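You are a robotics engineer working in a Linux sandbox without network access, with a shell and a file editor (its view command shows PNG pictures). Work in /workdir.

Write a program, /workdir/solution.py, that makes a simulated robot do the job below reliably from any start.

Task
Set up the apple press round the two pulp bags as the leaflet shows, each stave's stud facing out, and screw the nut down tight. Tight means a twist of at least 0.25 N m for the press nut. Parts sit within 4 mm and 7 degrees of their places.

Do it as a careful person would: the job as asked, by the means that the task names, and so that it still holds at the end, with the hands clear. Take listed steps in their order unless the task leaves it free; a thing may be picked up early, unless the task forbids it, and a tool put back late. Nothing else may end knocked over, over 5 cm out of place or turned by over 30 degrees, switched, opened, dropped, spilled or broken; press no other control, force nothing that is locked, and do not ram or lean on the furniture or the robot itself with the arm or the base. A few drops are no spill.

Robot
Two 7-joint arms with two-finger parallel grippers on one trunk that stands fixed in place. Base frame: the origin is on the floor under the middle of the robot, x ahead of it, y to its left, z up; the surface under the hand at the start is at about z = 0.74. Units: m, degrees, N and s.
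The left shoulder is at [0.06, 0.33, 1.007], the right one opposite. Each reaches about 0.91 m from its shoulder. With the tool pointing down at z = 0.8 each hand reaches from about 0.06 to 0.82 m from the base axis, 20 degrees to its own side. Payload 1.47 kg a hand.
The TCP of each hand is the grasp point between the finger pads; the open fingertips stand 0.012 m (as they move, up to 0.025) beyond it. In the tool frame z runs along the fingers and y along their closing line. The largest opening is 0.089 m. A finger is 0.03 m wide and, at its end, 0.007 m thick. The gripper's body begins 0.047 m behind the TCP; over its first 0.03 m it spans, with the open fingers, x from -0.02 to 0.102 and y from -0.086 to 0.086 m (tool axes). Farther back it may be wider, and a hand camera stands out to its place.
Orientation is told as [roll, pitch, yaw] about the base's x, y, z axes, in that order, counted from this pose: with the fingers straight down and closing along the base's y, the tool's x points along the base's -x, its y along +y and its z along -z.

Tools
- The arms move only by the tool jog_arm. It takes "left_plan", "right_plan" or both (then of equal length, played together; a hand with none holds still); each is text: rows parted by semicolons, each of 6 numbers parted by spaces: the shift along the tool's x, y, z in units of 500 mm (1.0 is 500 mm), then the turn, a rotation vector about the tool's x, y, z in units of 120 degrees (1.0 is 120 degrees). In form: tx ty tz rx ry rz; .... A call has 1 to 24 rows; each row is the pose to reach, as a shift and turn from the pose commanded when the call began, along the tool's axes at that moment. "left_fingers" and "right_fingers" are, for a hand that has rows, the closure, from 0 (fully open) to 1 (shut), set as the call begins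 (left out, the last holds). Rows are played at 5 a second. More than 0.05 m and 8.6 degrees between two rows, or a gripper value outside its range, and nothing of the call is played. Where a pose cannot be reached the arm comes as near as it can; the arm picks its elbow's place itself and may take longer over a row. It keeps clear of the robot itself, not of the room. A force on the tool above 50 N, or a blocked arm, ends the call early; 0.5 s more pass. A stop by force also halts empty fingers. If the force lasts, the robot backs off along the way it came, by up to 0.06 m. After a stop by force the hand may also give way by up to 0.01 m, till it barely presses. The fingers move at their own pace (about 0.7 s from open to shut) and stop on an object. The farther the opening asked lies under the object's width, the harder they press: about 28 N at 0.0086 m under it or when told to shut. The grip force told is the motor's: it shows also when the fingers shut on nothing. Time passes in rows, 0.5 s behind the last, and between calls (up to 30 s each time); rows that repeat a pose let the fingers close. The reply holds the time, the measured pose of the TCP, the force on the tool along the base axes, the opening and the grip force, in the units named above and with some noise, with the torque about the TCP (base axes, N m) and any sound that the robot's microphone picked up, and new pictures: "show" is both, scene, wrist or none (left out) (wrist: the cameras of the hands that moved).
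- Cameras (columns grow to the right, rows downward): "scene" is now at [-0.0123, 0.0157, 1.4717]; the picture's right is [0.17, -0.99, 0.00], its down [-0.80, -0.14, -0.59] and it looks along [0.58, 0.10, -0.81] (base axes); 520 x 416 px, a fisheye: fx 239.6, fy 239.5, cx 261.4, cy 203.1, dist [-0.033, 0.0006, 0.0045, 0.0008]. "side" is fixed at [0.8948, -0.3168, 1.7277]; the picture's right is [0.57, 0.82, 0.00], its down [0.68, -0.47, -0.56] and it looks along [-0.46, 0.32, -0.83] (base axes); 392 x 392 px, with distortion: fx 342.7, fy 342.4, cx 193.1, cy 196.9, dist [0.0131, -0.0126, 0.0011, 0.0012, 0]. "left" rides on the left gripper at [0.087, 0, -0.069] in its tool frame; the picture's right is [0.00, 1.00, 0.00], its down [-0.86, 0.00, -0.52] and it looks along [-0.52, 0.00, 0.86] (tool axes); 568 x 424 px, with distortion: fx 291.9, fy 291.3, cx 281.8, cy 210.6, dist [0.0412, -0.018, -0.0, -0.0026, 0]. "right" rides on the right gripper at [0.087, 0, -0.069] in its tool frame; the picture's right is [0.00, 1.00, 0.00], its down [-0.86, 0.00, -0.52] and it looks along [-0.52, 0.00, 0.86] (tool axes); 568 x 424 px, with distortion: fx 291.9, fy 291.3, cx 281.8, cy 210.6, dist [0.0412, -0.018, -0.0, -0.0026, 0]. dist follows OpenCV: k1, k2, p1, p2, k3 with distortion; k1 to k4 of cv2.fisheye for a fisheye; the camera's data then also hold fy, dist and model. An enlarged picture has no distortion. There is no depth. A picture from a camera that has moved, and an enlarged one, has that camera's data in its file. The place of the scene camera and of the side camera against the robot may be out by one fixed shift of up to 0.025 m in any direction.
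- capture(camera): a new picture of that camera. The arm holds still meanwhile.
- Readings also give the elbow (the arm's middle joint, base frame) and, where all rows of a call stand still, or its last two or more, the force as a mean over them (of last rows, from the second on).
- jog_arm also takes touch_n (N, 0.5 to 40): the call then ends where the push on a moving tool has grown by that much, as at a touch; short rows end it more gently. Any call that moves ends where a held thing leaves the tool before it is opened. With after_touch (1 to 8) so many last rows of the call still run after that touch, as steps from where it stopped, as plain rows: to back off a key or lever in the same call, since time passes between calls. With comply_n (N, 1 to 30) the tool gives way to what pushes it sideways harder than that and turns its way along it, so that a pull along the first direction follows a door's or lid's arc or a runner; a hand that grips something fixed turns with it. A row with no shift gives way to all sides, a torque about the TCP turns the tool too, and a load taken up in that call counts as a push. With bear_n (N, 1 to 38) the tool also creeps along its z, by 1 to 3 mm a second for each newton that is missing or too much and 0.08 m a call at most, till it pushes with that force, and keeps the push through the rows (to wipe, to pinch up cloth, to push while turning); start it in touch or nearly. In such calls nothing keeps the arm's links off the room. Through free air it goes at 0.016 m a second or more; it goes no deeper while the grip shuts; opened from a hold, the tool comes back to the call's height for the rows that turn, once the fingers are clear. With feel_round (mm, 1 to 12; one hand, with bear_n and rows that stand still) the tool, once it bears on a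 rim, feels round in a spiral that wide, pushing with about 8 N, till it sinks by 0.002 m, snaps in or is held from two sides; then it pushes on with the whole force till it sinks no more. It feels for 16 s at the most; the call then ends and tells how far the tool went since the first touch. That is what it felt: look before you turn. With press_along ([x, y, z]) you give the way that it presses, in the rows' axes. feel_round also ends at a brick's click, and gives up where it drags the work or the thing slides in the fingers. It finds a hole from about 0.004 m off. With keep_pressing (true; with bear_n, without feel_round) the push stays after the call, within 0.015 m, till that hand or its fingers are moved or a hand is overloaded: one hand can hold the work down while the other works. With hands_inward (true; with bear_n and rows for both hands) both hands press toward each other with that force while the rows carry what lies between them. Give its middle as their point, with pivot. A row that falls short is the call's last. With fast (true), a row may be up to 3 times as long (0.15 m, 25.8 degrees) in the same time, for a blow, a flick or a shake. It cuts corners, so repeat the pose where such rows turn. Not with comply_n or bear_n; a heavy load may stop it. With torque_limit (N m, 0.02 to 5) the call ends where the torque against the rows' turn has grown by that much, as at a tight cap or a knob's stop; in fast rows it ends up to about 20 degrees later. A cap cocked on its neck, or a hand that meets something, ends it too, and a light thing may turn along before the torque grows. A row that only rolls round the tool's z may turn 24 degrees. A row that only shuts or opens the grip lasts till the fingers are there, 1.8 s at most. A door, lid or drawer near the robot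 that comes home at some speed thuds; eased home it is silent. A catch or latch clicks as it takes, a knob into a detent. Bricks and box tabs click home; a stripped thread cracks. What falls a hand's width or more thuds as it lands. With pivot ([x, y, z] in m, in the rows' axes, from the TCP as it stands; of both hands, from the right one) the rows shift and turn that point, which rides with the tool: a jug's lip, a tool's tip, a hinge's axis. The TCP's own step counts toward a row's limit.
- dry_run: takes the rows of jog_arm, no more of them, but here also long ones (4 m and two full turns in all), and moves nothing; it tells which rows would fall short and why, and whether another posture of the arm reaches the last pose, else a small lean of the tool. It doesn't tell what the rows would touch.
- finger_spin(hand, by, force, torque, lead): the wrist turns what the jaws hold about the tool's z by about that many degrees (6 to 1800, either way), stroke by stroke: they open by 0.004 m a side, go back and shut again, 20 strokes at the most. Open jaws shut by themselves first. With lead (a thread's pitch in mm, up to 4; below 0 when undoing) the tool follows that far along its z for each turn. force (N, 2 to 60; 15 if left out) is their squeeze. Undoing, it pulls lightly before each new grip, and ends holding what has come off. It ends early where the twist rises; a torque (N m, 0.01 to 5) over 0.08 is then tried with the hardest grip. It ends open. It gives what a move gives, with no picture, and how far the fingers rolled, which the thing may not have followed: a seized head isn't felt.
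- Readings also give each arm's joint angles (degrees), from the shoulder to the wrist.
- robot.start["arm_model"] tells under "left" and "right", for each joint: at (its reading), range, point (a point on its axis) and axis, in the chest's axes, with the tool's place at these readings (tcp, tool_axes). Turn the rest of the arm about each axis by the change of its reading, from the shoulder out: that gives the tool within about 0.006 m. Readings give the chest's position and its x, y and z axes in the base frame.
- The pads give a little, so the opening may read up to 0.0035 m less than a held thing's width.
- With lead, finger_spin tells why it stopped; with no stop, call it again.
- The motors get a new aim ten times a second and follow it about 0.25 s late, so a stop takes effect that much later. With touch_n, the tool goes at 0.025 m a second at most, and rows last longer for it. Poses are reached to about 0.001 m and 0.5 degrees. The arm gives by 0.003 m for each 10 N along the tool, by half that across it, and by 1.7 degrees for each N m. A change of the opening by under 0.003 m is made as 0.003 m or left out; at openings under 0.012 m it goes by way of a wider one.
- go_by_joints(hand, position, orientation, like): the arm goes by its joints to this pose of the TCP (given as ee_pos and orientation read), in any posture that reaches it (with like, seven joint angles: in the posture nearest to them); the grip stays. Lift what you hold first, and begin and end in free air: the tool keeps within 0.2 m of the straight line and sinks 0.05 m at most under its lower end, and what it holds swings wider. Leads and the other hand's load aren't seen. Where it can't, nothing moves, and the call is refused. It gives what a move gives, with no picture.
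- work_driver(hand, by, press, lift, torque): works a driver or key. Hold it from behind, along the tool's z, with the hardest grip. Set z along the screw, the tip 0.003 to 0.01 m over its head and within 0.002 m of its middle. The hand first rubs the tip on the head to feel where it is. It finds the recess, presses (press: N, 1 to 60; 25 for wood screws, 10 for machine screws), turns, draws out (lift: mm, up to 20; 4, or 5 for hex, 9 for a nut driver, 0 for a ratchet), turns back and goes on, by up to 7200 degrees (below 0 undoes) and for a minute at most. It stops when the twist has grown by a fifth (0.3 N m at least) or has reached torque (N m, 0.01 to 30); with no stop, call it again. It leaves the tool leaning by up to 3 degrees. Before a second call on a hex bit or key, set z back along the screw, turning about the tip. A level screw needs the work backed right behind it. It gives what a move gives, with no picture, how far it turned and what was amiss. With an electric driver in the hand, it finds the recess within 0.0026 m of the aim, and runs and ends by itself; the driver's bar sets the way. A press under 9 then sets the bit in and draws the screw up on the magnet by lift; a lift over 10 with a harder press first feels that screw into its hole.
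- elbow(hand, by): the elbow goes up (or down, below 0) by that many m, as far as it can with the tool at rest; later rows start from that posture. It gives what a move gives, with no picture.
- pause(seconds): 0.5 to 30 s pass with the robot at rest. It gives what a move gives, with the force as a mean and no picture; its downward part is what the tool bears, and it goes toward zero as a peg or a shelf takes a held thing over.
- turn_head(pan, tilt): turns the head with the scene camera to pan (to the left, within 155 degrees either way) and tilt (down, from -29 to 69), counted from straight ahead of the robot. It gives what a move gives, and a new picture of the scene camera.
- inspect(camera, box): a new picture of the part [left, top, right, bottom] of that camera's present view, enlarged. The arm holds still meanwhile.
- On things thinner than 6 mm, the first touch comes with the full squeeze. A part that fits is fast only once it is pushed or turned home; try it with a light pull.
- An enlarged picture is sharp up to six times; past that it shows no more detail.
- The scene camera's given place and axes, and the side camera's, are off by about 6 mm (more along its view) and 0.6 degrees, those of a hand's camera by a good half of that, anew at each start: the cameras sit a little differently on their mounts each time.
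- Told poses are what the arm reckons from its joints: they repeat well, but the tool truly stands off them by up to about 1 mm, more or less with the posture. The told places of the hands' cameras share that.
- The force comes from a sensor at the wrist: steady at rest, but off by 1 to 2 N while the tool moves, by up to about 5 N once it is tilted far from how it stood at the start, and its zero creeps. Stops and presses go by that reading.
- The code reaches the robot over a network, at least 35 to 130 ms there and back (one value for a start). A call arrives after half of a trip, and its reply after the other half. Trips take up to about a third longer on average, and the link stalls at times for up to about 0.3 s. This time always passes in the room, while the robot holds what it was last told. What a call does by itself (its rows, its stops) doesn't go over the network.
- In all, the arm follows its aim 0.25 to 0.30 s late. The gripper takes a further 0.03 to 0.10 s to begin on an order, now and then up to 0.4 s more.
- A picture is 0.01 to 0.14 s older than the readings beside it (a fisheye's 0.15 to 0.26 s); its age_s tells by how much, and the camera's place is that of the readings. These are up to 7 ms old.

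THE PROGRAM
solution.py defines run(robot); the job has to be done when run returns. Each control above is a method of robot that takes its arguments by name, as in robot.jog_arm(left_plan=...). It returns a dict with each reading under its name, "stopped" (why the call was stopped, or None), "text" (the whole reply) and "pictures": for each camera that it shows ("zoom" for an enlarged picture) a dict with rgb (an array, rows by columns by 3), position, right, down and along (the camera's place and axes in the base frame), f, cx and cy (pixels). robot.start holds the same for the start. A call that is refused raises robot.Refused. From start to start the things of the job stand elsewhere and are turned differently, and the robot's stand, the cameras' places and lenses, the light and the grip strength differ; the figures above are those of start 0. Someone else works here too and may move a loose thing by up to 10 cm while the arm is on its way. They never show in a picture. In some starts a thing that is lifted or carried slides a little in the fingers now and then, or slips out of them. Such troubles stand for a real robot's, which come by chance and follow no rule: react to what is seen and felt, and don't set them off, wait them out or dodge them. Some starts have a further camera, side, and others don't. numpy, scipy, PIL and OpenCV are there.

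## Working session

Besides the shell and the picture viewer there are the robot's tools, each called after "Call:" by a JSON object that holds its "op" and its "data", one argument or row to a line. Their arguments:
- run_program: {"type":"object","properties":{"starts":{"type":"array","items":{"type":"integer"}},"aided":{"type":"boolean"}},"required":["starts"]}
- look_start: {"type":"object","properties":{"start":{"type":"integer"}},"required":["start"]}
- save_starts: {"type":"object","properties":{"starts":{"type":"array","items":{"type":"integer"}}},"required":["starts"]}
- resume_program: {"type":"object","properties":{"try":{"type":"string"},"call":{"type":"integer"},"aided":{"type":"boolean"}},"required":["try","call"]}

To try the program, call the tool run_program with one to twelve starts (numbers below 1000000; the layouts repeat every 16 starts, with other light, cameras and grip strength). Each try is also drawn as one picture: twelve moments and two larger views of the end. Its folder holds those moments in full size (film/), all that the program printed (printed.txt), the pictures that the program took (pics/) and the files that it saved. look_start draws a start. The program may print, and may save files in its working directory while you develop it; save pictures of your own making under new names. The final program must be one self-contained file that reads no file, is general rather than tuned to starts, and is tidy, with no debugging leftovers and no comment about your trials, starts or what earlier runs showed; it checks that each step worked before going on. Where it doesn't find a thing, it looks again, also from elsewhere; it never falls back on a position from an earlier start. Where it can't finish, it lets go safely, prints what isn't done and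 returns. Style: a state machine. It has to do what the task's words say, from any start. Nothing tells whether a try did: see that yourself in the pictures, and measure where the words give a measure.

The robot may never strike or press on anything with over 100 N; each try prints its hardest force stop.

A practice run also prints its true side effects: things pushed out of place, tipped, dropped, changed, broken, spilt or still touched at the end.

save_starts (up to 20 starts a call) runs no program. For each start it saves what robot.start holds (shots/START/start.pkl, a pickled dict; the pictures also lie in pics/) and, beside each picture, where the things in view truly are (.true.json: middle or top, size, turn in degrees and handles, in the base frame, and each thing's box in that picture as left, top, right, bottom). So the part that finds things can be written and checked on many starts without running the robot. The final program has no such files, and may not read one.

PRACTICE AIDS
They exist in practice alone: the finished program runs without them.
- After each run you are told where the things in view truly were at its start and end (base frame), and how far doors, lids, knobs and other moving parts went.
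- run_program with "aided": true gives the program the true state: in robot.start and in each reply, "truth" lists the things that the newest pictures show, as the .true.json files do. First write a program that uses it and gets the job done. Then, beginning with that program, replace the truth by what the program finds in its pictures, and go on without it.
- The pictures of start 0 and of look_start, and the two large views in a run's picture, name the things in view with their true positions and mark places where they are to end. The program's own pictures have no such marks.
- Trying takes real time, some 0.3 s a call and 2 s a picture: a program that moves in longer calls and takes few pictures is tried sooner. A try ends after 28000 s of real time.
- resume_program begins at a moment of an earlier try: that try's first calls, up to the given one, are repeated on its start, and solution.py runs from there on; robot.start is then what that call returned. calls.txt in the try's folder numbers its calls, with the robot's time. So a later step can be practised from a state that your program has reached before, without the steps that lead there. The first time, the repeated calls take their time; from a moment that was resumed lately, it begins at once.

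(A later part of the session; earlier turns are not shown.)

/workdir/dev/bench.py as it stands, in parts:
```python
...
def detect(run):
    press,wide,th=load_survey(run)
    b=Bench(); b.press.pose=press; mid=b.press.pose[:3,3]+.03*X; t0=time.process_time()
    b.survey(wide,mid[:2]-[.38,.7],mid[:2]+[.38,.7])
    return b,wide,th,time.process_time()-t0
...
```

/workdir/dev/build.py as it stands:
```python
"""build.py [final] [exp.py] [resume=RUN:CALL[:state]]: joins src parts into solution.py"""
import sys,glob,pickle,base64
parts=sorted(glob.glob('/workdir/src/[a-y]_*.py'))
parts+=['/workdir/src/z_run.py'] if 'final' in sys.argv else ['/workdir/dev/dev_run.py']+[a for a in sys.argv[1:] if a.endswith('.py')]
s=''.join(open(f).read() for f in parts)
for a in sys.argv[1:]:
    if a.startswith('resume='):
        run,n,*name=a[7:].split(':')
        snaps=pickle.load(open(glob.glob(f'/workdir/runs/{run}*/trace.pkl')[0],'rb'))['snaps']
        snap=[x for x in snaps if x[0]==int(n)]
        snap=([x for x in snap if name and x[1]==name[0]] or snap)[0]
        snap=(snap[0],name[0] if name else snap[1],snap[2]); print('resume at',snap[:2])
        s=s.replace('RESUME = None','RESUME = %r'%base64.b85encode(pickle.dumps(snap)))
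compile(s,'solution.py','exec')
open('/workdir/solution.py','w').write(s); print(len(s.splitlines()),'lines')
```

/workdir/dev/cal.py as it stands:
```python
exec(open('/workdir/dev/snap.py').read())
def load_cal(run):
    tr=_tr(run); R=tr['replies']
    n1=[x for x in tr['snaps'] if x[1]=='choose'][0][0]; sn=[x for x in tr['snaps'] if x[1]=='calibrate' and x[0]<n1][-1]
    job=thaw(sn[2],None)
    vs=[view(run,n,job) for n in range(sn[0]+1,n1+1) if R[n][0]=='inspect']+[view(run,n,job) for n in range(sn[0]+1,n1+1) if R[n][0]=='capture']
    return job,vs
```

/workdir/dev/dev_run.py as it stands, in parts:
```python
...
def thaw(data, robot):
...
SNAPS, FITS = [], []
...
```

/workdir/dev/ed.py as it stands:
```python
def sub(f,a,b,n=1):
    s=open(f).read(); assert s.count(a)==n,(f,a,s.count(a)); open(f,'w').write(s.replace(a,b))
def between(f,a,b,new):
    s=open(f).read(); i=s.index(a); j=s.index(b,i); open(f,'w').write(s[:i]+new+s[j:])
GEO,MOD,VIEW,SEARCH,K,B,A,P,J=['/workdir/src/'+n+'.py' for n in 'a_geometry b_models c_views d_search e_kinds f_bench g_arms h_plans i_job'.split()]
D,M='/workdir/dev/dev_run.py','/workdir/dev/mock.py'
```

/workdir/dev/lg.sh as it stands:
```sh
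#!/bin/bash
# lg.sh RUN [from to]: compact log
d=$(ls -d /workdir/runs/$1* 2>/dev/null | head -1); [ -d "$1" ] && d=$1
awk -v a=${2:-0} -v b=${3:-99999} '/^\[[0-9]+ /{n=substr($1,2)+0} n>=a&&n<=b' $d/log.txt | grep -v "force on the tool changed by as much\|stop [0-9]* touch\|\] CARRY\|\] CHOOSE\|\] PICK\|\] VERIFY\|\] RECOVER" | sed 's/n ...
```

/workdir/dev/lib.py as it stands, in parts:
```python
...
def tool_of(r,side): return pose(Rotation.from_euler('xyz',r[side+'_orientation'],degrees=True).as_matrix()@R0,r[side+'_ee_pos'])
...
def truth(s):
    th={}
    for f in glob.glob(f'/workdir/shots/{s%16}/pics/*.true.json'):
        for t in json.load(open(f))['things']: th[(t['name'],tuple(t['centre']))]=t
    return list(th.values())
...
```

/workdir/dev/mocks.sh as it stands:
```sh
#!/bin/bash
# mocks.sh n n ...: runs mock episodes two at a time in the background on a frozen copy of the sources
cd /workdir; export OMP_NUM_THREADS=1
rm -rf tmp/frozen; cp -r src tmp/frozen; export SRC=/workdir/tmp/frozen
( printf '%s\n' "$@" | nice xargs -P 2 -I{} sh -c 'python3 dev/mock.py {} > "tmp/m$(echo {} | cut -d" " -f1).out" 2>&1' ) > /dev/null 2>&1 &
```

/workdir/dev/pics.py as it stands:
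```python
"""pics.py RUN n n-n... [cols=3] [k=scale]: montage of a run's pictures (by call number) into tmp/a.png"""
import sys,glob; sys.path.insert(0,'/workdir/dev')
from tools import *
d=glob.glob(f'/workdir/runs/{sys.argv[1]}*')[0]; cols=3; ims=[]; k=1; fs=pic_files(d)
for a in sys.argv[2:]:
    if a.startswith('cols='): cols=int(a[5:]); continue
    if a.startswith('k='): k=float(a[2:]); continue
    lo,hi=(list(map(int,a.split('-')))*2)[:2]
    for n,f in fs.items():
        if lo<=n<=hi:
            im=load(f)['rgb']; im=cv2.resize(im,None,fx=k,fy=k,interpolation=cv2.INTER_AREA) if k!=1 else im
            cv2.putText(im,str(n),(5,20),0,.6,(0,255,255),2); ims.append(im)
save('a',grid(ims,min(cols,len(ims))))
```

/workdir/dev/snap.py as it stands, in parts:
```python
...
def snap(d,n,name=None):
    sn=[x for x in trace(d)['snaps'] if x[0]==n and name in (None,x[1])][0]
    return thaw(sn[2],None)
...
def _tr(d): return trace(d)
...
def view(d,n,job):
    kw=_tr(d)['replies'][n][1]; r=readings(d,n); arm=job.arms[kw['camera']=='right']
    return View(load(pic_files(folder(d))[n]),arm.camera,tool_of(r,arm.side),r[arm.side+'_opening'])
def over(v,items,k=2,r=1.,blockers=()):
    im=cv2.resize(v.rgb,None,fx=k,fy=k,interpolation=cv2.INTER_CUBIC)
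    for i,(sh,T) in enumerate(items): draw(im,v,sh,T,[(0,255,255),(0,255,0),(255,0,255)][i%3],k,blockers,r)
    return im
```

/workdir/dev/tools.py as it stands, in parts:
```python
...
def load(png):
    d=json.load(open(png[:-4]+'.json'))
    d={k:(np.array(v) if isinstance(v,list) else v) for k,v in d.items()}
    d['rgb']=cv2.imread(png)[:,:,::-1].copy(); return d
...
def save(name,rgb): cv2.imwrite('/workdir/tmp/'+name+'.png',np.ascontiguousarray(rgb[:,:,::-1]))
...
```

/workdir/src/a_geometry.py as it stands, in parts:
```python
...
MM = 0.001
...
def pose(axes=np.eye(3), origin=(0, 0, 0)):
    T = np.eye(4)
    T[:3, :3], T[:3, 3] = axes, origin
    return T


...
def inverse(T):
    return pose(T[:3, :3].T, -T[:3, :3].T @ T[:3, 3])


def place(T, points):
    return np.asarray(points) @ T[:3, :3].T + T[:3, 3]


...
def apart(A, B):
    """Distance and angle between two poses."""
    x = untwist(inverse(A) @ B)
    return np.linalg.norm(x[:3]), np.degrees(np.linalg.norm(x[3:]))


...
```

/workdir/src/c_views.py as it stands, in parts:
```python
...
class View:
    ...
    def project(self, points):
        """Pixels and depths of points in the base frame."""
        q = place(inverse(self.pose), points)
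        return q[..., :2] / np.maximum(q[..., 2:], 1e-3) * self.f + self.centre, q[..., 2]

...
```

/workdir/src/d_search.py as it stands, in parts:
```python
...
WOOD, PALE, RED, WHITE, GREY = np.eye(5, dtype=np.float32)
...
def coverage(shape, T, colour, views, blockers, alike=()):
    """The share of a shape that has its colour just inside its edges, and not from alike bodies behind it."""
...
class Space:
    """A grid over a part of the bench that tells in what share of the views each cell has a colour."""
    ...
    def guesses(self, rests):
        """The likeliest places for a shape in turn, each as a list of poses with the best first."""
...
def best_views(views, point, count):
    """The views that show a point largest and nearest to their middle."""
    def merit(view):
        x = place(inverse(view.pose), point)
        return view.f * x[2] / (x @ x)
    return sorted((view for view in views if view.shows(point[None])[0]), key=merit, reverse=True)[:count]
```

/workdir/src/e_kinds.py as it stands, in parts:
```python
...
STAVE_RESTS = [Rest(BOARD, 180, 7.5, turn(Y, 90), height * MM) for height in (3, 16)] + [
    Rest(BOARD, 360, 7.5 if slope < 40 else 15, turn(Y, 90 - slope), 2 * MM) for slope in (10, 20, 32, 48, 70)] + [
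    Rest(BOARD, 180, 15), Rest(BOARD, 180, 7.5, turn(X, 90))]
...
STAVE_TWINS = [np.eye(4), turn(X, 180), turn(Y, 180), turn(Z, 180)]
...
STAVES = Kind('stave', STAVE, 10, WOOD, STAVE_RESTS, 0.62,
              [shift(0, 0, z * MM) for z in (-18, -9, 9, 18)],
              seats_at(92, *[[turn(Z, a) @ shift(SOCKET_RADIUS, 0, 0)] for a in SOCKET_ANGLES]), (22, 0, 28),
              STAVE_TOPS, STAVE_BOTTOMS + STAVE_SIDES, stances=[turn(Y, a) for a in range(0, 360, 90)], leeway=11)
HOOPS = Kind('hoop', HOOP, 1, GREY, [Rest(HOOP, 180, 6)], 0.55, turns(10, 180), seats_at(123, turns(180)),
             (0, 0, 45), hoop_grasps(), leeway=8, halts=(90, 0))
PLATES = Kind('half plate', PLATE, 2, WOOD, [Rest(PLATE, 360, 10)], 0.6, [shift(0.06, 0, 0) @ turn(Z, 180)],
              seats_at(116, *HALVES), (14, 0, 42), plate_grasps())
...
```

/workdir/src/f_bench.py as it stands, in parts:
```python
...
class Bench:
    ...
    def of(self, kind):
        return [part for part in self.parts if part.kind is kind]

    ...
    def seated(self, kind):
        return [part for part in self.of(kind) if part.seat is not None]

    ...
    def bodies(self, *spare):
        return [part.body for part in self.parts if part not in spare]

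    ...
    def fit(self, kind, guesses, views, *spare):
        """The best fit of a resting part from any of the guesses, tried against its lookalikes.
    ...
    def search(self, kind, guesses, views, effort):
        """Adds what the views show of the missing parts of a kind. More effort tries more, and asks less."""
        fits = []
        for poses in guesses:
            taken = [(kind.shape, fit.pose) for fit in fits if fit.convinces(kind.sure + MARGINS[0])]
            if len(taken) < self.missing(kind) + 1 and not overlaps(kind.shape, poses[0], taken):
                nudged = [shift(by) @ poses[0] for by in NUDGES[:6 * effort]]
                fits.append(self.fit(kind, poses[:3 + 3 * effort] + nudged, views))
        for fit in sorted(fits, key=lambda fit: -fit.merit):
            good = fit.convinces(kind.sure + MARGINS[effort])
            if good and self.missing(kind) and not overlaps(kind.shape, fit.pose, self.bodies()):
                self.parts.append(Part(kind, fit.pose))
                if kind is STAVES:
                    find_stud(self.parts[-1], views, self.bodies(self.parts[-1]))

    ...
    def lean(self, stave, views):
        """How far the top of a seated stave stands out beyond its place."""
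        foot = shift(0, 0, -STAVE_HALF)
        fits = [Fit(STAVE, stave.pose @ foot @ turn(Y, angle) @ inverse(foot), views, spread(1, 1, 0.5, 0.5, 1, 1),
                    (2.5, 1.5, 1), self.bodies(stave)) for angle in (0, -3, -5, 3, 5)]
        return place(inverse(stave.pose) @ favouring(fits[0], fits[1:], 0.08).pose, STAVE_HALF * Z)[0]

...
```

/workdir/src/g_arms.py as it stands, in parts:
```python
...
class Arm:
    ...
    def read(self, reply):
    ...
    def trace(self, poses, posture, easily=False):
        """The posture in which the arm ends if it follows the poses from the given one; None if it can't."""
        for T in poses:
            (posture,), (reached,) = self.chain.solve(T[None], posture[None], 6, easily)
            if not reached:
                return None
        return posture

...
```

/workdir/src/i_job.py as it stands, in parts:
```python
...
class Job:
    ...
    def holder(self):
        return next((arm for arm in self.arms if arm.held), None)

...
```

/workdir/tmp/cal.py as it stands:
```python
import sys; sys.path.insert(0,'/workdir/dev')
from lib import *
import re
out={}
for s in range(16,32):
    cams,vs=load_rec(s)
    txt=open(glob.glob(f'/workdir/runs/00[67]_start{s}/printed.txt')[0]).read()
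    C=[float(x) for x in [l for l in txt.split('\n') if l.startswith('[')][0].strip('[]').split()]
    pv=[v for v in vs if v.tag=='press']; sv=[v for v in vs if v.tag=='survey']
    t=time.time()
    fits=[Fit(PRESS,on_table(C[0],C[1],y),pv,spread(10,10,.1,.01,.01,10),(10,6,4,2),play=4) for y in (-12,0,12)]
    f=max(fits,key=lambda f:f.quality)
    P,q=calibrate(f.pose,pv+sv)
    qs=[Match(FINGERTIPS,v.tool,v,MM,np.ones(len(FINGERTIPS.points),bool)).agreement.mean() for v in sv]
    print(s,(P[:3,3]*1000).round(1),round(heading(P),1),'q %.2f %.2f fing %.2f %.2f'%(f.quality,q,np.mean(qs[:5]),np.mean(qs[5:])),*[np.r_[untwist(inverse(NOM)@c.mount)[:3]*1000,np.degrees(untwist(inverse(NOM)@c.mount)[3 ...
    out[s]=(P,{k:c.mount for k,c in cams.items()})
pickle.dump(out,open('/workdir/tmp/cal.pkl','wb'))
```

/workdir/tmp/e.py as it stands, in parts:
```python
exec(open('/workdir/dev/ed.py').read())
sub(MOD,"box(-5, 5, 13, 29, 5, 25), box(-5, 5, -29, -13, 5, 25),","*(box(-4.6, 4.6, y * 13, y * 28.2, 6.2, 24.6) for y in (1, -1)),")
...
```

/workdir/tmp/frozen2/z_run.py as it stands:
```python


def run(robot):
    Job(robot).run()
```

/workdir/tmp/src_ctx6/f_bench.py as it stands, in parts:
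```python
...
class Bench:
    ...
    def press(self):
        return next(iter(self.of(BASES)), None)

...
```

```bash
cd /workdir; cat > tmp/v3.py <<'EOF'
exec(open('/workdir/dev/bench.py').read().split("if __name__")[0])
def note(*a): pass
b,wide,th,cpu=detect('032_start104')
for t in th:
    if t['name']=='stave':
        d=min(np.linalg.norm(np.array(t['centre'])-p.middle) for p in b.of(STAVES))
        if d>.008: print(t); c=np.array(t['centre'])
old=pickle.load(open('/workdir/tmp/found_032_start104.pkl','rb'))
T=min((T for n,T in old if n=='stave'),key=lambda T:np.linalg.norm(T[:3,3]-c))
f=b.fit(STAVES,[T],wide); print(f.quality,f.cover,f.pose)
mid=b.press.pose[:3,3]+.03*X
sp=Space(wide,mid[:2]-[.38,.7],mid[:2]+[.38,.7],WOOD,b.parts)
for i,g in enumerate(itertools.islice(sp.guesses(STAVE_RESTS),12)): print(i,((g[0][:3,3]-c)*1000).round(),[round(min(apart(x@w,T)[1] for w in STAVE_TWINS)) for x in g])
ims=[]
for v in best_views(wide,c,4):
    im=over(v,[(STAVE,T)],k=3); p=(v.project(c[None])[0][0]*3).astype(int); im=np.pad(im,((200,200),(200,200),(0,0))); ims.append(im[p[1]:p[1]+400,p[0]:p[0]+400])
save('/workdir/tmp/a.png',np.hstack(ims))
EOF
python3 tmp/v3.py; grep -n "def save" -A4 dev/tools.py
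```

```text
{'name': 'stave', 'centre': [0.617, -0.447, 0.764], 'size': [0.03, 0.016, 0.112], 'yaw': -104.0, 'tilt': 67, 'foot_top_z': [0.733, 0.795]}
0.6986741441571769 0.7315386533737183 [[-0.41 -0.21 -0.89  0.62]
 [-0.03 -0.97  0.25 -0.45]
 [-0.91  0.13  0.39  0.77]
 [ 0.    0.    0.    1.  ]]
0 [17.  1. 22.] [32, 15, 42, 21, 11, 27, 55, 26, 34, 12, 7, 17]
1 [161. 449.  22.] [62, 66, 71, 58, 61, 73, 75, 51, 49, 53, 66, 83]
2 [153. 425.  32.] [48, 48, 42, 68, 53, 75, 93, 51, 55, 62, 68, 58]
3 [161. 281.  22.] [49, 53, 62, 48, 48, 61, 37, 75, 51, 56, 63, 55]
4 [169. 373.  -9.] [93, 97, 79, 88, 91, 72, 100, 86, 77, 70, 65, 63]
5 [173. 349.  -9.] [93, 97, 79, 72, 100, 86, 65, 91, 88, 70, 81, 77]
6 [173. 313.  -9.] [97, 91, 88, 88, 93, 100, 81, 73, 88, 85, 81, 72]
7 [273. 565.  11.] [58, 66, 73, 62, 49, 51, 66, 44, 81, 30, 75, 37]
8 [293. 273.  11.] [42, 34, 27, 49, 56, 55, 21, 63, 42, 68, 15, 32]
9 [177. 253.  -9.] [97, 93, 63, 72, 70, 56, 70, 77, 91, 100, 79, 49]
10 [289. 433.  22.] [37, 49, 51, 28, 62, 44, 37, 58, 30, 66, 59, 103]
11 [273. 413.  32.] [51, 42, 48, 62, 32, 27, 58, 48, 34, 26, 42, 37]
37:def save(name,rgb): cv2.imwrite('/workdir/tmp/'+name+'.png',np.ascontiguousarray(rgb[:,:,::-1]))
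38-def grid(ims,cols):
39-    h=max(i.shape[0] for i in ims); w=max(i.shape[1] for i in ims)
40-    M=np.zeros(((len(ims)+cols-1)//cols*h,cols*w,3),np.uint8)
41-    for k,i in enumerate(ims): M[k//cols*h:k//cols*h+i.shape[0],k%cols*w:k%cols*w+i.shape[1]]=i
```

```bash
cd /workdir; python3 - <<'EOF'
exec(open('/workdir/dev/ed.py').read())
sub(B,"poses[:3 + 3 * effort]","poses[:4 + 4 * effort]")
EOF
dev/mocks.sh 21 23; W=150 dev/lg.sh 034_start223 395 432; sleep 330; tail -3 tmp/m21.out tmp/m23.out
```

```text
[396 t=951,292] SEAT 
 feel True [-2.1 0.7 -4.9 -0. -0.2 -0.1] [-0.8 1.3 0. -0.07 0.01 -0.05]
 seated stave True q 0.648 n 81.0 [-1.8 0.3 0.2 -0.5 2.1 0.1]
[401 t=959,292] LOOK Pick r hoop at [442 -328 749] tip [0 -91 26] z [0. 0. -1.] o0.027 way 2
 refit hoop True q 0.904 c 0.728 n 238.0 [-0.3 0.2 -1. 0. 0. -0.1]
 ease [-0.1 -0.5 0.2 -0. 0. -0.1] [-0.1 0.8 0.1]
 grip 18.0 [-0.6 0.7 0. ] [0. -0.4 -0.3]
[407 t=971,293] LINE_UP Placing r hoop at [442 -329 867] tip [585 39 888] z [0. -0. -1.] o0.028 seat 0
 load hoop q 0.762 n 104.0 [0.3 -4.4 -22.5 -15.2 -0. 0.1]
 press press base q 0.825 n 288.0 [-0.1 0.6 0.1 -0. 0. 0. ]
 press press base q 0.827 n 257.0 [-0. 0.9 0.2 -0. -0. 0.2]
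 load hoop q 0.812 n 229.0 [-0. 0.3 -1.6 -0.5 -0. 0.6]
[414 t=981,294] SEAT 
 feel False [-0.7 -0.5 0.2 0. 0.2 0.2] [-0.2 0.6 -2.8 0.2 -0.03 0.03]
 settle [0.65 0.61 7.95] [0. 0.1 -2.6 0.24 -0.01 0. ] [585. -50. 876.] 2 0000005550 r 63.96
 settle [0.11 -0.57 7.09] [0. 0.2 -2.9 0.22 -0. -0.01] [585. -51. 875.] 1 0000005550 r 63.96
 settle [0.17 0.27 6.12] [0.1 0.2 -2.8 0.23 0.01 0. ] [585. -50. 874.] 1 0000005550 r 63.96
 settle [-0.37 -0.3 4.61] [0.3 0.2 -2.6 0.24 0.04 -0.02] [584. -50. 872.] 2 0000005550 r 63.96
 settle [0.17 0.34 4.12] [0.2 0.2 -2.5 0.24 0.02 -0.01] [585. -50. 872.] 1 0000005550 r 63.96
 settle [-0.57 -0.38 3.05] [0.1 0.2 -2.8 0.22 0.01 0. ] [584. -51. 871.] 2 0000005550 r 63.93
 settle [0.03 -0.03 2.92] [0.1 -0.1 -2.2 0.21 -0.01 -0.01] [585. -50. 870.] 2 0000015550 r 63.93
 settle [0.68 0.52 2.49] [0.1 -0.3 -1.1 0.06 -0.11 -0.02] [585. -50. 870.] 1 0000025551 r 63.90
 settle [0.6 0.52 2.39] [-0.1 -0.2 -0.3 0.03 -0.05 -0.03] [585. -50. 870.] 1 0000025551 r 63.90
 seated hoop False q 0.329 n 170.0 [-0.5 1.1 0.1 0.6 0.1 0.2]
 seated hoop True q 0.558 n 564.0 [-0.4 1. -1.5 -0.7 1.2 -0.7]tail: option used in invalid context -- 3
```

```bash
cd /workdir; for n in 21 23; do tail -n 3 tmp/m$n.out | cut -c1-200; grep -A3 "TRUE_UP" tmp/mock/$n/log.txt | cut -c1-160 | head -n 12; grep "nut at" tmp/mock/$n/log.txt; done
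```

```text
HAND_OVER: the stave has slid in the fingers
The press is set up and the nut is tight.
MOCK 21 t 867 cpu 180 hits 0 bad [] states {'survey': 0, 'drag': 0, 'set_down': 0, 'hand_over': 11, 'recover': 1}
[397 t=613 cpu=162] TRUE_UP 
   leans [-0.1   0.04 -0.01 -0.2  -0.21  0.03  0.02  0.03 -0.02 -0.03] 
[406 t=627 cpu=164] CHOOSE 
[406 t=627 cpu=165] LOOK Pick r hoop at [ 402 -137  747] tip [  0 -91  27] z [ 0. -0. -1.] opening 0.027 way 2
--
[438 t=671 cpu=169] TRUE_UP 
   leans [-0.21  0.23 -0.02 -0.25 -0.36  0.15  0.1  -0.09  0.09 -0.01] 
[447 t=685 cpu=170] CHOOSE 
[447 t=685 cpu=171] LOOK Pick r half plate at [ 382 -377  761] tip [19  0 49] z [-0.  0. -1.] opening 0.077 way 2
[514 t=785 cpu=178] LOOK Pick l nut at [ 282 -155  752] tip [ 0  0 29] z [ 0. -0. -1.] opening 0.039 way 2
[522 t=797 cpu=178] LINE_UP Placing l nut at [ 281 -155  872] tip [485 101 972] z [ 0.  0. -1.] opening 0.04 seat 0
   nut at 202.612 True
The press is set up and the nut is tight.
MOCK 23 t 898 cpu 204 hits 0 bad [] states {'survey': 1, 'drag': 1, 'set_down': 0, 'hand_over': 9, 'recover': 0}
[395 t=615 cpu=184] TRUE_UP 
   leans [ 0.24  0.19 -0.18  0.08 -0.65 -0.36 -0.19  0.23  0.2  -0.13] 
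[404 t=629 cpu=185] CHOOSE 
[404 t=629 cpu=186] LOOK Pick r hoop at [ 431 -290  747] tip [ 0 91 27] z [ 0. -0. -1.] opening 0.027 way 2
--
[453 t=700 cpu=192] TRUE_UP 
   leans [-0.1  -0.15  0.19  0.08 -0.25 -0.09 -0.16  0.02  0.02  0.08] 
[464 t=716 cpu=194] CHOOSE 
[464 t=716 cpu=194] LOOK Pick l half plate at [381 429 761] tip [19  0 49] z [ 0. -0. -1.] opening 0.077 way 2
[531 t=816 cpu=201] LOOK Pick r nut at [ 325 -138  752] tip [ 0  0 29] z [ 0.  0. -1.] opening 0.039 way 2
[539 t=828 cpu=202] LINE_UP Placing r nut at [ 325 -138  872] tip [534 -51 972] z [-0.  0. -1.] opening 0.04 seat 0
   nut at 202.618 True
```

```bash
cd /workdir; grep -n "NUT_DOWN" dev/mock.py src/*.py | cut -c1-140; cat > tmp/x1.py <<'EOF'


STOP_AFTER = lambda job, name: name == 'choose' and len(job.bench.seated(PLATES)) == 2
EOF
python3 dev/build.py tmp/x1.py resume=034_start223:414:carry
```

```text
dev/mock.py:134:    m=Mock(n,opts); STAVE_SPREAD=0; NUT_DOWN=1; calibrate=lambda press,views:(m.parts[0].pose.copy(),.8)
src/i_job.py:14:SNUG, NUT_GRIP, NUT_DOWN = 0.25, (0, 0, 223 * MM), 196 * MM
src/i_job.py:475:        if is_shown and nut.pose[2, 3] > TABLE + NUT_DOWN:
resume at (414, 'carry')
2549 lines
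```

Call:
{"op": "resume_program", "data": {
  "try": "034_start223",
  "call": 414,
  "aided": true
}}

```text
start 223: the program ran to its end; ended at 1302 s after 169 calls; force stops 0; side effects: press hoop on the floor; picture: runs/035_start223/film.png
truly, at the start (base frame, m): pulp bag middle [0.472, 0.213, 0.784], turned 85.0 degrees; half plate middle [0.508, 0.381, 0.761], turned 12.0 degrees; pulp bag middle [0.465, 0.132, 0.784], turned -95.0 degrees; half plate middle [0.456, -0.541, 0.761], turned -144.0 degrees; stave middle [0.367, 0.16, 0.749], turned -162.0 degrees; stave middle [0.631, 0.342, 0.746], turned -125.0 degrees; stave middle [0.413, 0.337, 0.746], turned 148.0 degrees; stave middle [0.34, 0.103, 0.745], turned 58.0 degrees; stave middle [0.715, -0.139, 0.746], turned -12.0 degrees; stave middle [0.425, -0.187, 0.746], turned 155.0 degrees; stave middle [0.54, -0.478, 0.746], turned -39.0 degrees; stave middle [0.544, -0.4, 0.748], turned 106.0 degrees; stave middle [0.689, -0.413, 0.748], turned 16.0 degrees; stave middle [0.595, -0.368, 0.796], turned -20.0 degrees; press hoop middle [0.442, -0.328, 0.748], turned -24.0 degrees; bridge block middle [0.378, 0.005, 0.752], turned -95.0 degrees
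truly, at the end (base frame, m): pulp bag middle [0.582, -0.021, 0.816], turned 90.0 degrees; half plate middle [0.508, 0.381, 0.761], turned 12.0 degrees; pulp bag middle [0.583, -0.081, 0.816], turned -89.0 degrees; half plate middle [0.456, -0.541, 0.761], turned -144.0 degrees; stave middle [-0.054, 0.219, 0.054], turned 76.0 degrees; stave middle [0.547, -0.103, 0.832], turned -36.0 degrees; stave middle [0.647, -0.03, 0.832], turned 108.0 degrees; stave middle [0.523, -0.029, 0.832], turned -108.0 degrees; stave middle [0.523, -0.07, 0.832], turned -72.0 degrees; stave middle [0.547, 0.003, 0.832], turned -144.0 degrees; stave middle [0.585, 0.015, 0.832], turned 180.0 degrees; stave middle [0.585, -0.116, 0.832], turned 0.0 degrees; stave middle [0.624, -0.103, 0.832], turned 36.0 degrees; stave middle [0.623, 0.003, 0.832], turned 144.0 degrees; press hoop middle [0.021, -0.774, 0.008], turned -39.0 degrees; bridge block middle [0.378, 0.005, 0.752], turned -95.0 degrees
LINE_UP: the hoop has turned in the fingers, and may have knocked the staves
SET_DOWN: there is no free spot for the hoop
SET_DOWN: there is no free spot for the hoop
SET_DOWN: there is no free spot for the hoop
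SET_DOWN: there is no free spot for the hoop
SET_DOWN: there is no free spot for the hoop
SET_DOWN: there is no free spot for the hoop
SET_DOWN: there is no free spot for the hoop
SET_DOWN: there is no free spot for the hoop
SET_DOWN: there is no free spot for the hoop
Not done: 1 x hoop not set, 2 x half plate not set, 1 x bridge not set, 1 x washer not set, 1 x nut not set, nut not tight.
```

```bash
cd /workdir; W=200 dev/lg.sh 035_start223 | grep -v "settle" | head -n 90; python3 dev/lean.py 035_start223
```

```text
[414 t=969,1] TRUE_UP 
 leans [0.1 0.47 -9.55 1.07 0.93 -9.65 0.91 0.87 -9.73 0.37] [267. -503. 985.] 47 00090055050 r 137.46
 feel False [-0.4 0.1 0.4 0.1 -0. -0.5] [0.1 0.2 -0.1 -0.01 0. 0. ]
 feel False [-0.1 0.5 -0.9 0.1 -0. 0. ] [0. 0.1 -0.3 -0.01 -0.02 0. ]
 feel False [-0.2 0.2 -0.2 0.2 -0.1 -0.2] [0. -0.1 0.1 0.03 -0.02 0.01]
 feel False [0.1 0.2 0.4 -0.3 -0. 0.3] [0.1 -0.1 -0.1 0.02 -0.01 0.01]
 feel False [-0.7 -0.2 -0.1 -0.2 -0.1 -0.1] [0.1 -0.1 0. 0.02 -0.01 0. ]
 feel False [0.6 -0.5 -1.2 -0.1 -0.1 0. ] [0. -0.3 -0.2 0.06 -0.02 0. ]
[447 t=1036,3] TRUE_UP 
 leans [0.14 0.48 0.12 1.21 0.93 0.16 1.01 0.93 -0.09 0.97] [267. -503. 985.] 47 00090000000 r 138.27
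[456 t=1054,5] LINE_UP Placing r hoop at [266 -504 986] tip [584 -147 887] z [0. 0.27 -0.96] o0.028 seat 0
 load hoop q 0.832 n 67.0 [-0.1 -8.9 -28.8 -20. 0.1 -0.3]
 load hoop q 0.75 n 53.0 [-0. -6.4 -24.2 -15.9 0. 0.1]
 SETBACK the hoop has turned in the fingers, and may have knocked the staves
[464 t=1072,6] TRUE_UP 
 leans [0.16 -9.4 0.27 -9.02 -9.08 0.28 0.84 -9.17 0.14 -0.08] [352. -500. 962.] 106 55590000005 r 137.10
 feel False [0.3 -0.3 0.1 0.1 -0.2 0. ] [0. 0.1 -0.4 -0.02 -0.03 0.01]
 feel False [0.2 -0. 0.2 0.1 0.1 -0.3] [0.2 0. -0.1 0.01 0.01 0. ]
 feel False [0.3 0.1 -0.1 0. -0. -0.1] [0.1 0.4 -0.2 -0.05 0. 0.01]
 feel False [-0.2 -0. -0.6 0. 0.1 -0.1] [0.1 0.1 -0.4 -0.02 -0.02 0. ]
 feel False [-0.2 -0.2 1. 0.1 -0.1 -0.2] [0.1 -0.1 -0.2 0.01 -0.01 0.01]
 feel False [-0. 0.1 -1.3 0.1 -0. -0.2] [0. 0. -0.3 0. -0.03 0. ]
 feel False [0.1 -0.2 0.9 -0.1 -0. -0.1] [0.1 -0.1 0. 0.02 -0.02 0.01]
 feel False [0.2 0.5 -0.4 -0. -0. -0.1] [0.1 0. -0.2 0.02 -0.01 0.01]
[501 t=1144,8] TRUE_UP 
 leans [0.26 0.5 0.45 1.01 0.64 0.48 0.83 0.91 0.35 -0.12] [351. -500. 962.] 106 00090000000 r 138.23
[510 t=1161,9] SET_DOWN 
 SETBACK there is no free spot for the hoop
[511 t=1163,9] TRUE_UP 
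 leans [0.15 0.55 0.3 1.15 0.99 0.31 0.81 1.06 0.19 0.88] [351. -500. 962.] 106 00090000000 r 138.23
[518 t=1176,10] SET_DOWN 
 SETBACK there is no free spot for the hoop
[519 t=1178,10] SET_DOWN 
 SETBACK there is no free spot for the hoop
[520 t=1179,10] TRUE_UP 
 leans [0.2 0.53 0.36 0.78 0.69 0.37 0.84 0.99 0.26 0.49] [351. -500. 962.] 106 00090000000 r 138.23
[527 t=1192,11] SET_DOWN 
 SETBACK there is no free spot for the hoop
[528 t=1194,11] TRUE_UP 
 leans [-0.01 0.88 0.45 1.22 1.04 0.15 0.74 1.3 0.12 0.34] [351. -500. 962.] 106 00090000000 r 138.23
[535 t=1207,12] SET_DOWN 
 SETBACK there is no free spot for the hoop
[536 t=1209,12] TRUE_UP 
 leans [0.09 0.63 0.38 1.07 0.93 0.27 0.76 1.07 0.21 0.58] [351. -500. 962.] 106 00090000000 r 138.23
[543 t=1222,13] SET_DOWN 
 SETBACK there is no free spot for the hoop
[544 t=1224,13] TRUE_UP 
 leans [0.08 0.62 0.41 1.13 1. 0.25 0.76 1.11 0.22 -9.48] [351. -500. 962.] 106 00090000000 r 138.23
 feel False [0.3 -0.1 -0.4 0.1 -0.1 -0.1] [-0.3 -0.1 -0.2 0.02 -0.07 0. ]
 feel False [-0.6 -0.4 -0.1 0.1 -0.1 -0.1] [-0.1 -0.1 -0.3 0.01 -0.05 -0.01]
[559 t=1252,14] TRUE_UP 
 leans [0.11 0.52 0.35 1.05 0.73 0.26 0.72 0.97 0.21 0.77] [351. -500. 962.] 106 00090000000 r 138.23
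[569 t=1271,16] SET_DOWN 
 SETBACK there is no free spot for the hoop
[570 t=1273,16] SET_DOWN 
 SETBACK there is no free spot for the hoop
[571 t=1274,16] TRUE_UP 
 leans [0.16 0.46 0.19 1.1 0.83 0.27 0.87 1. 0.09 0.63] [351. -500. 962.] 106 00090000000 r 138.23
[578 t=1287,17] SET_DOWN 
 SETBACK there is no free spot for the hoop
[578 t=1287,17] FINISH 
[578 t=1287,17] SET_DOWN 
 SETBACK there is no free spot for the hoop
 feel True [104. -18.9 -175.2 -0. -0. -0.1] [-0.2 1.8 -2. -0.18 0. -0.12]
 SOUND 581 ['heard: thud']
END 583 1302.3 17.308
035_start223 431:true_up:0000005500  | 439:true_up:0000000500  | 446:true_up:0000000000  | 460:line_up:5565200000  | 461:line_up:5525000000  | 464:recover:5565000000  | 465:true_up:5555000000  | 479:true_up:0555000000  | 486:true_up:0505000000  | 493:true_up:0500000000  | 500:true_up:0000000000 
```

View /workdir/runs/035_start223/film.png

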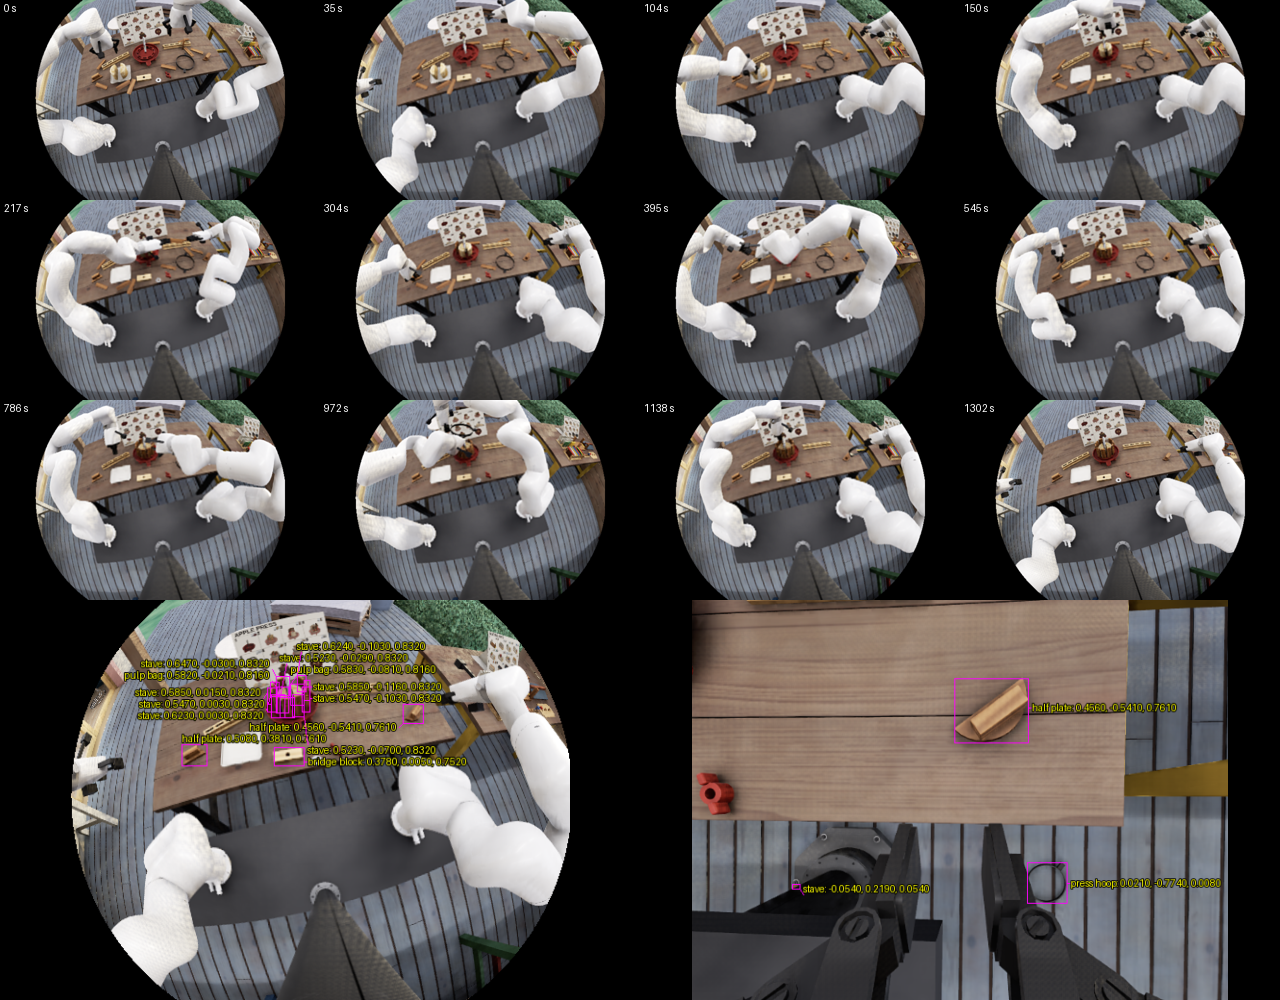

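```bash
cd /workdir; ls runs/035_start223/pics | head -n 8; python3 - <<'EOF'
import pickle,glob,numpy as np
for run in ('034_start223','035_start223'):
    R=pickle.load(open(f'/workdir/runs/{run}/trace.pkl','rb'))['replies']
    ks=sorted(k for k in R if isinstance(k,int))
    seen=[k for k in ks if any(x['name']=='stave' and x['centre'][2]<.5 for x in R[k][2].get('truth') or [])]
    near=[k for k in ks if any(x['name']=='stave' and np.hypot(x['centre'][0]-.647,x['centre'][1]+.07)<.01 and abs(x['centre'][2]-.832)<.004 for x in R[k][2].get('truth') or [])]
    print(run,'floor',seen[:3],'socket9',near[:2],near[-2:])
    if run[:3]=='035':
        for k in ks[:14]: print(k,R[k][0],R[k][1].get('hand',''),[x for x in R[k][1] if 'plan' in x],R[k][2].get('right_ee_pos'),R[k][2].get('right_contact_force'),[(x['centre'],x['tilt']) for x in R[k][2].get('truth') or [] if 'hoop' in x['name']])
EOF
python3 dev/pics.py 035_start223 415-423 k=0.7 cols=3
```

```text
464_zoom.json
464_zoom.png
470_zoom.json
470_zoom.png
472_zoom.json
472_zoom.png
475_zoom.json
475_zoom.png
034_start223 floor [] socket9 [350, 351] [624, 625]
035_start223 floor [415, 416, 417] socket9 [] []
415 jog_arm  ['right_plan'] [0.5856, 0.0398, 1.0531] [-0.1, 0.7, -2.7] [([0.585, -0.048, 1.011], 15)]
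416 go_by_joints right [] [0.3198, -0.5107, 1.0674] [0.0, 1.3, -2.9] [([0.267, -0.504, 0.985], 47)]
417 jog_arm  ['left_plan'] [0.3202, -0.5105, 1.0672] [0.1, 1.6, -2.7] [([0.267, -0.504, 0.985], 47)]
418 go_by_joints left [] [0.3202, -0.5105, 1.0672] [0.1, 1.4, -2.8] [([0.267, -0.504, 0.985], 47)]
419 inspect  [] None None [([0.267, -0.504, 0.985], 47)]
420 go_by_joints left [] [0.3202, -0.5105, 1.0672] [0.1, 1.5, -2.8] [([0.267, -0.503, 0.985], 47)]
421 inspect  [] None None [([0.267, -0.503, 0.985], 47)]
422 go_by_joints left [] [0.3201, -0.5105, 1.0673] [-0.1, 1.5, -2.8] [([0.267, -0.503, 0.985], 47)]
423 go_by_joints left [] [0.3201, -0.5105, 1.0672] [0.1, 1.5, -3.0] [([0.267, -0.504, 0.985], 47)]
424 inspect  [] None None [([0.267, -0.503, 0.985], 47)]
425 jog_arm  ['left_plan'] [0.3202, -0.5105, 1.0672] [0.1, 1.5, -3.0] [([0.267, -0.503, 0.985], 47)]
426 go_by_joints left [] [0.3202, -0.5105, 1.0673] [0.2, 1.5, -3.0] [([0.267, -0.503, 0.985], 47)]
427 go_by_joints left [] [0.3203, -0.5105, 1.0672] [0.1, 1.4, -3.0] [([0.267, -0.503, 0.985], 47)]
428 jog_arm  ['left_plan'] [0.3202, -0.5105, 1.0672] [0.2, 1.3, -2.9] [([0.267, -0.503, 0.985], 47)]
```

View /workdir/tmp/a.png

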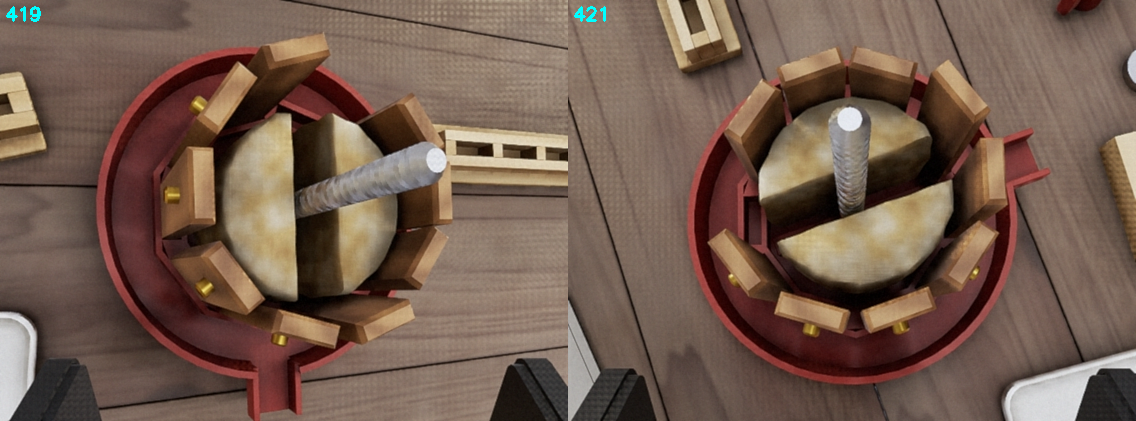

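```bash
cd /workdir; cat > tmp/v4.py <<'EOF'
exec(open('/workdir/dev/snap.py').read())
def show(run,brief=True):
    tr=_tr(run); R=tr['replies']; S=tr['snaps']; out=[]; last=None; gf=None
    held={}
    for (n,name,data),(m,_,_) in zip(S,S[1:]):
        job=thaw(data,None)
        if job.holder and job.holder.held.kind is HOOPS or name=='pick' and job.plan.part.kind is HOOPS:
            for k in range(n+1,m+1): held[k]=(job.holder or job.plan.arm).side,name
    for k,(side,name) in held.items():
        r=R[k][2]; h=[x for x in r.get('truth') or [] if 'hoop' in x['name']]
        if side+'_ee_pos' not in r or not h or r[side+'_opening']>.02: continue
        T=tool_of(r,side); c=place(inverse(T),h[0]['centre'])*1000; a=np.degrees(np.arctan2(c[2]-17,abs(c[0])))
        M=np.array(r[side+'_moment'])@T[:3,:3]
        if last is None or abs(a-last)>2 or not brief: out.append(f"{k}:{name[:4]}:{R[k][0][:3]} {a:.0f}° x{c[0]:.0f} o{r[side+'_opening']*1000:.1f} F{r[side+'_gripper_force']:.0f} M{M[1]:.2f}")
        last=a
    print(run,' | '.join(out))
if __name__=='__main__':
    for run in open('tmp/runs.txt').read().split()+['035_start223']: show(run)
EOF
python3 tmp/v4.py
```

```text
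033_start208 356:pick:jog 1° x92 o18.0 F28 M0.11
033_start210 403:pick:jog 1° x-91 o17.9 F24 M-0.06
033_start211 430:pick:jog 1° x-103 o0.0 F23 M-0.00
033_start212 445:pick:jog 2° x-91 o18.0 F27 M0.01
033_start214 388:pick:jog 1° x-90 o18.2 F28 M-0.01 | 397:seat:jog 4° x-90 o18.2 F28 M0.03
033_start215 382:pick:jog 1° x-91 o18.1 F28 M0.25
034_start209 360:pick:jog 1° x-90 o17.9 F28 M-0.25
034_start216 406:pick:jog 1° x-90 o18.2 F28 M-0.15
034_start217 354:pick:jog 1° x-90 o18.1 F28 M0.21
034_start218 429:pick:jog 1° x-91 o18.0 F28 M-0.17
034_start219 415:pick:jog 1° x-90 o18.1 F28 M0.11
034_start220 385:pick:jog 2° x-91 o18.1 F28 M0.14
034_start221 346:pick:jog 1° x-91 o18.0 F25 M-0.26 | 348:line:go_ 4° x-91 o18.0 F24 M0.22
034_start223 406:pick:jog 1° x-90 o18.0 F21 M0.06 | 408:line:go_ 4° x-90 o18.0 F21 M0.16 | 409:line:go_ 15° x-88 o18.0 F21 M0.21
034_start226 372:pick:jog 1° x-91 o18.0 F28 M0.13
034_start230 359:pick:jog 1° x-91 o18.0 F28 M-0.29
035_start223 415:true:jog 16° x-88 o18.0 F21 M0.17 | 458:line:go_ 35° x-77 o18.0 F21 M0.43 | 460:line:go_ 56° x-53 o18.0 F20 M0.33 | 461:line:jog 50° x-60 o18.0 F21 M-0.06 | 464:reco:jog 62° x-44 o18.0 F21 M0.31 | 465:true:go_ 81° x-15 o18.0 F21 M0.34 | 466:true:go_ 73° x-28 o18.0 F20 M-0.10
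```

```bash
cd /workdir; python3 - <<'EOF'
import pickle,glob,numpy as np,re
out={}
for f in sorted(glob.glob('/workdir/runs/*/trace.pkl')):
    st=int(f.split('start')[1].split('/')[0])
    try: R=pickle.load(open(f,'rb'))['replies']
    except Exception: continue
    g=[r[2][s+'_gripper_force'] for k,r in R.items() if isinstance(k,int) for s in('left','right') if s+'_gripper_force' in r[2] and .008<r[2][s+'_opening']<.04 and r[2][s+'_gripper_force']>15]
    if g: out[st]=round(float(np.median(g)),1)
print(out)
EOF
python3 - <<'EOF'
exec(open('/workdir/dev/lib.py').read())
for s in range(16):
    th=truth(s); h=[t for t in th if 'hoop' in t['name']][0]; print(s,h['centre'][:2],h['yaw'],end=' | ')
EOF
grep -h calibrate runs/03[34]*/log.txt | awk '{print $3,$4,$5}' | tr '\n' ' '
```

```text
{0: 27.9, 3: 27.7, 5: 27.9, 1: 25.8, 2: 28.2, 208: 27.9, 210: 22.9, 211: 27.9, 212: 26.9, 214: 27.9, 215: 27.9, 209: 27.9, 216: 27.9, 217: 27.9, 218: 27.9, 219: 27.8, 220: 27.9, 221: 24.9, 223: 20.9, 226: 27.9, 230: 27.9}
0 [0.397, -0.186] 85.0 | 1 [0.435, -0.335] 0.0 | 2 [0.369, -0.228] 3.0 | 3 [0.361, -0.334] 8.0 | 4 [0.365, -0.257] -13.0 | 5 [0.402, -0.138] -89.0 | 6 [0.435, -0.135] 0.0 | 7 [0.431, -0.289] 2.0 | 8 [0.401, -0.264] 3.0 | 9 [0.429, -0.277] 9.0 | 10 [0.382, -0.164] 88.0 | 11 [0.427, -0.242] 12.0 | 12 [0.353, -0.263] 0.0 | 13 [0.39, -0.229] -6.0 | 14 [0.385, -0.235] 0.0 | 15 [0.442, -0.328] -24.0 | [484.61 50.03 739.93] [484.97 -0.06 739.74] [485.42 -99.74 740.02] [484.84 0.68 739.6 [534.95 99.79 740.07] [535.42 -49.75 740.18] [535.2 -99.75 740. [484.79 100.25 739.9 [535.02 -49.33 740.02] [534.72 -49.31 740. [485.16 100.07 739.94] [533.9 -0.28 739.44] [484.96 -0.25 740.03] [484.82 -0.19 739.94] [485.19 -0.01 739.81] [585.08 -50.69 739.78] [485.28 -0.2 740.09] [535.25 99.53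 740.25] 
```

```bash
cd /workdir; cat > tmp/v5.py <<'EOF'
exec(open('/workdir/dev/snap.py').read())
def note(*a): pass
for run in sys.argv[1:]:
    tr=_tr(run); R=tr['replies']; S=tr['snaps']
    for (n,name,data),(m,nxt,_) in zip(S,S[1:]):
        if name!='true_up': continue
        job=thaw(data,None); vs=[view(run,k,job) for k in range(n+1,m+1) if R[k][0]=='inspect']; out=[]
        for s in sorted(job.bench.seated(STAVES),key=lambda s:s.seat):
            del FITS[:]; l=job.bench.lean(s,vs); f=max(FITS,key=lambda f:f.quality)
            out.append(f'{l/MM:.0f}/{f.quality*100:.0f}/{coverage(STAVE,f.pose,WOOD,vs,job.bench.bodies(s))*100:.0f}')
        print(run[9:],n,len(vs),*out)
EOF
python3 tmp/v5.py 035_start223 | head -n 6
```

```text
223 414 3 0/83/89 1/84/100 0/59/95 1/75/90 1/86/87 0/83/91 -10/81/88 -10/71/93 -10/75/92 -10/30/6
223 447 3 0/79/96 1/78/97 1/73/90 1/74/93 1/80/89 0/88/91 0/88/88 -0/85/92 0/90/91 1/27/13
223 464 3 -9/80/93 -9/74/97 -9/59/98 -9/75/95 1/86/92 0/84/93 0/87/85 0/80/97 0/87/88 -10/32/21
223 501 3 0/79/96 1/79/97 1/72/88 1/75/91 1/83/89 0/86/91 0/88/88 0/80/90 0/90/92 -0/34/1
223 511 3 1/82/88 1/84/100 1/74/93 1/73/94 1/88/91 0/83/93 0/89/84 0/82/96 0/88/90 1/27/4
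223 520 3 1/82/86 1/84/100 1/65/96 1/72/90 1/88/90 0/82/93 0/87/85 0/81/95 0/88/91 0/25/4
```

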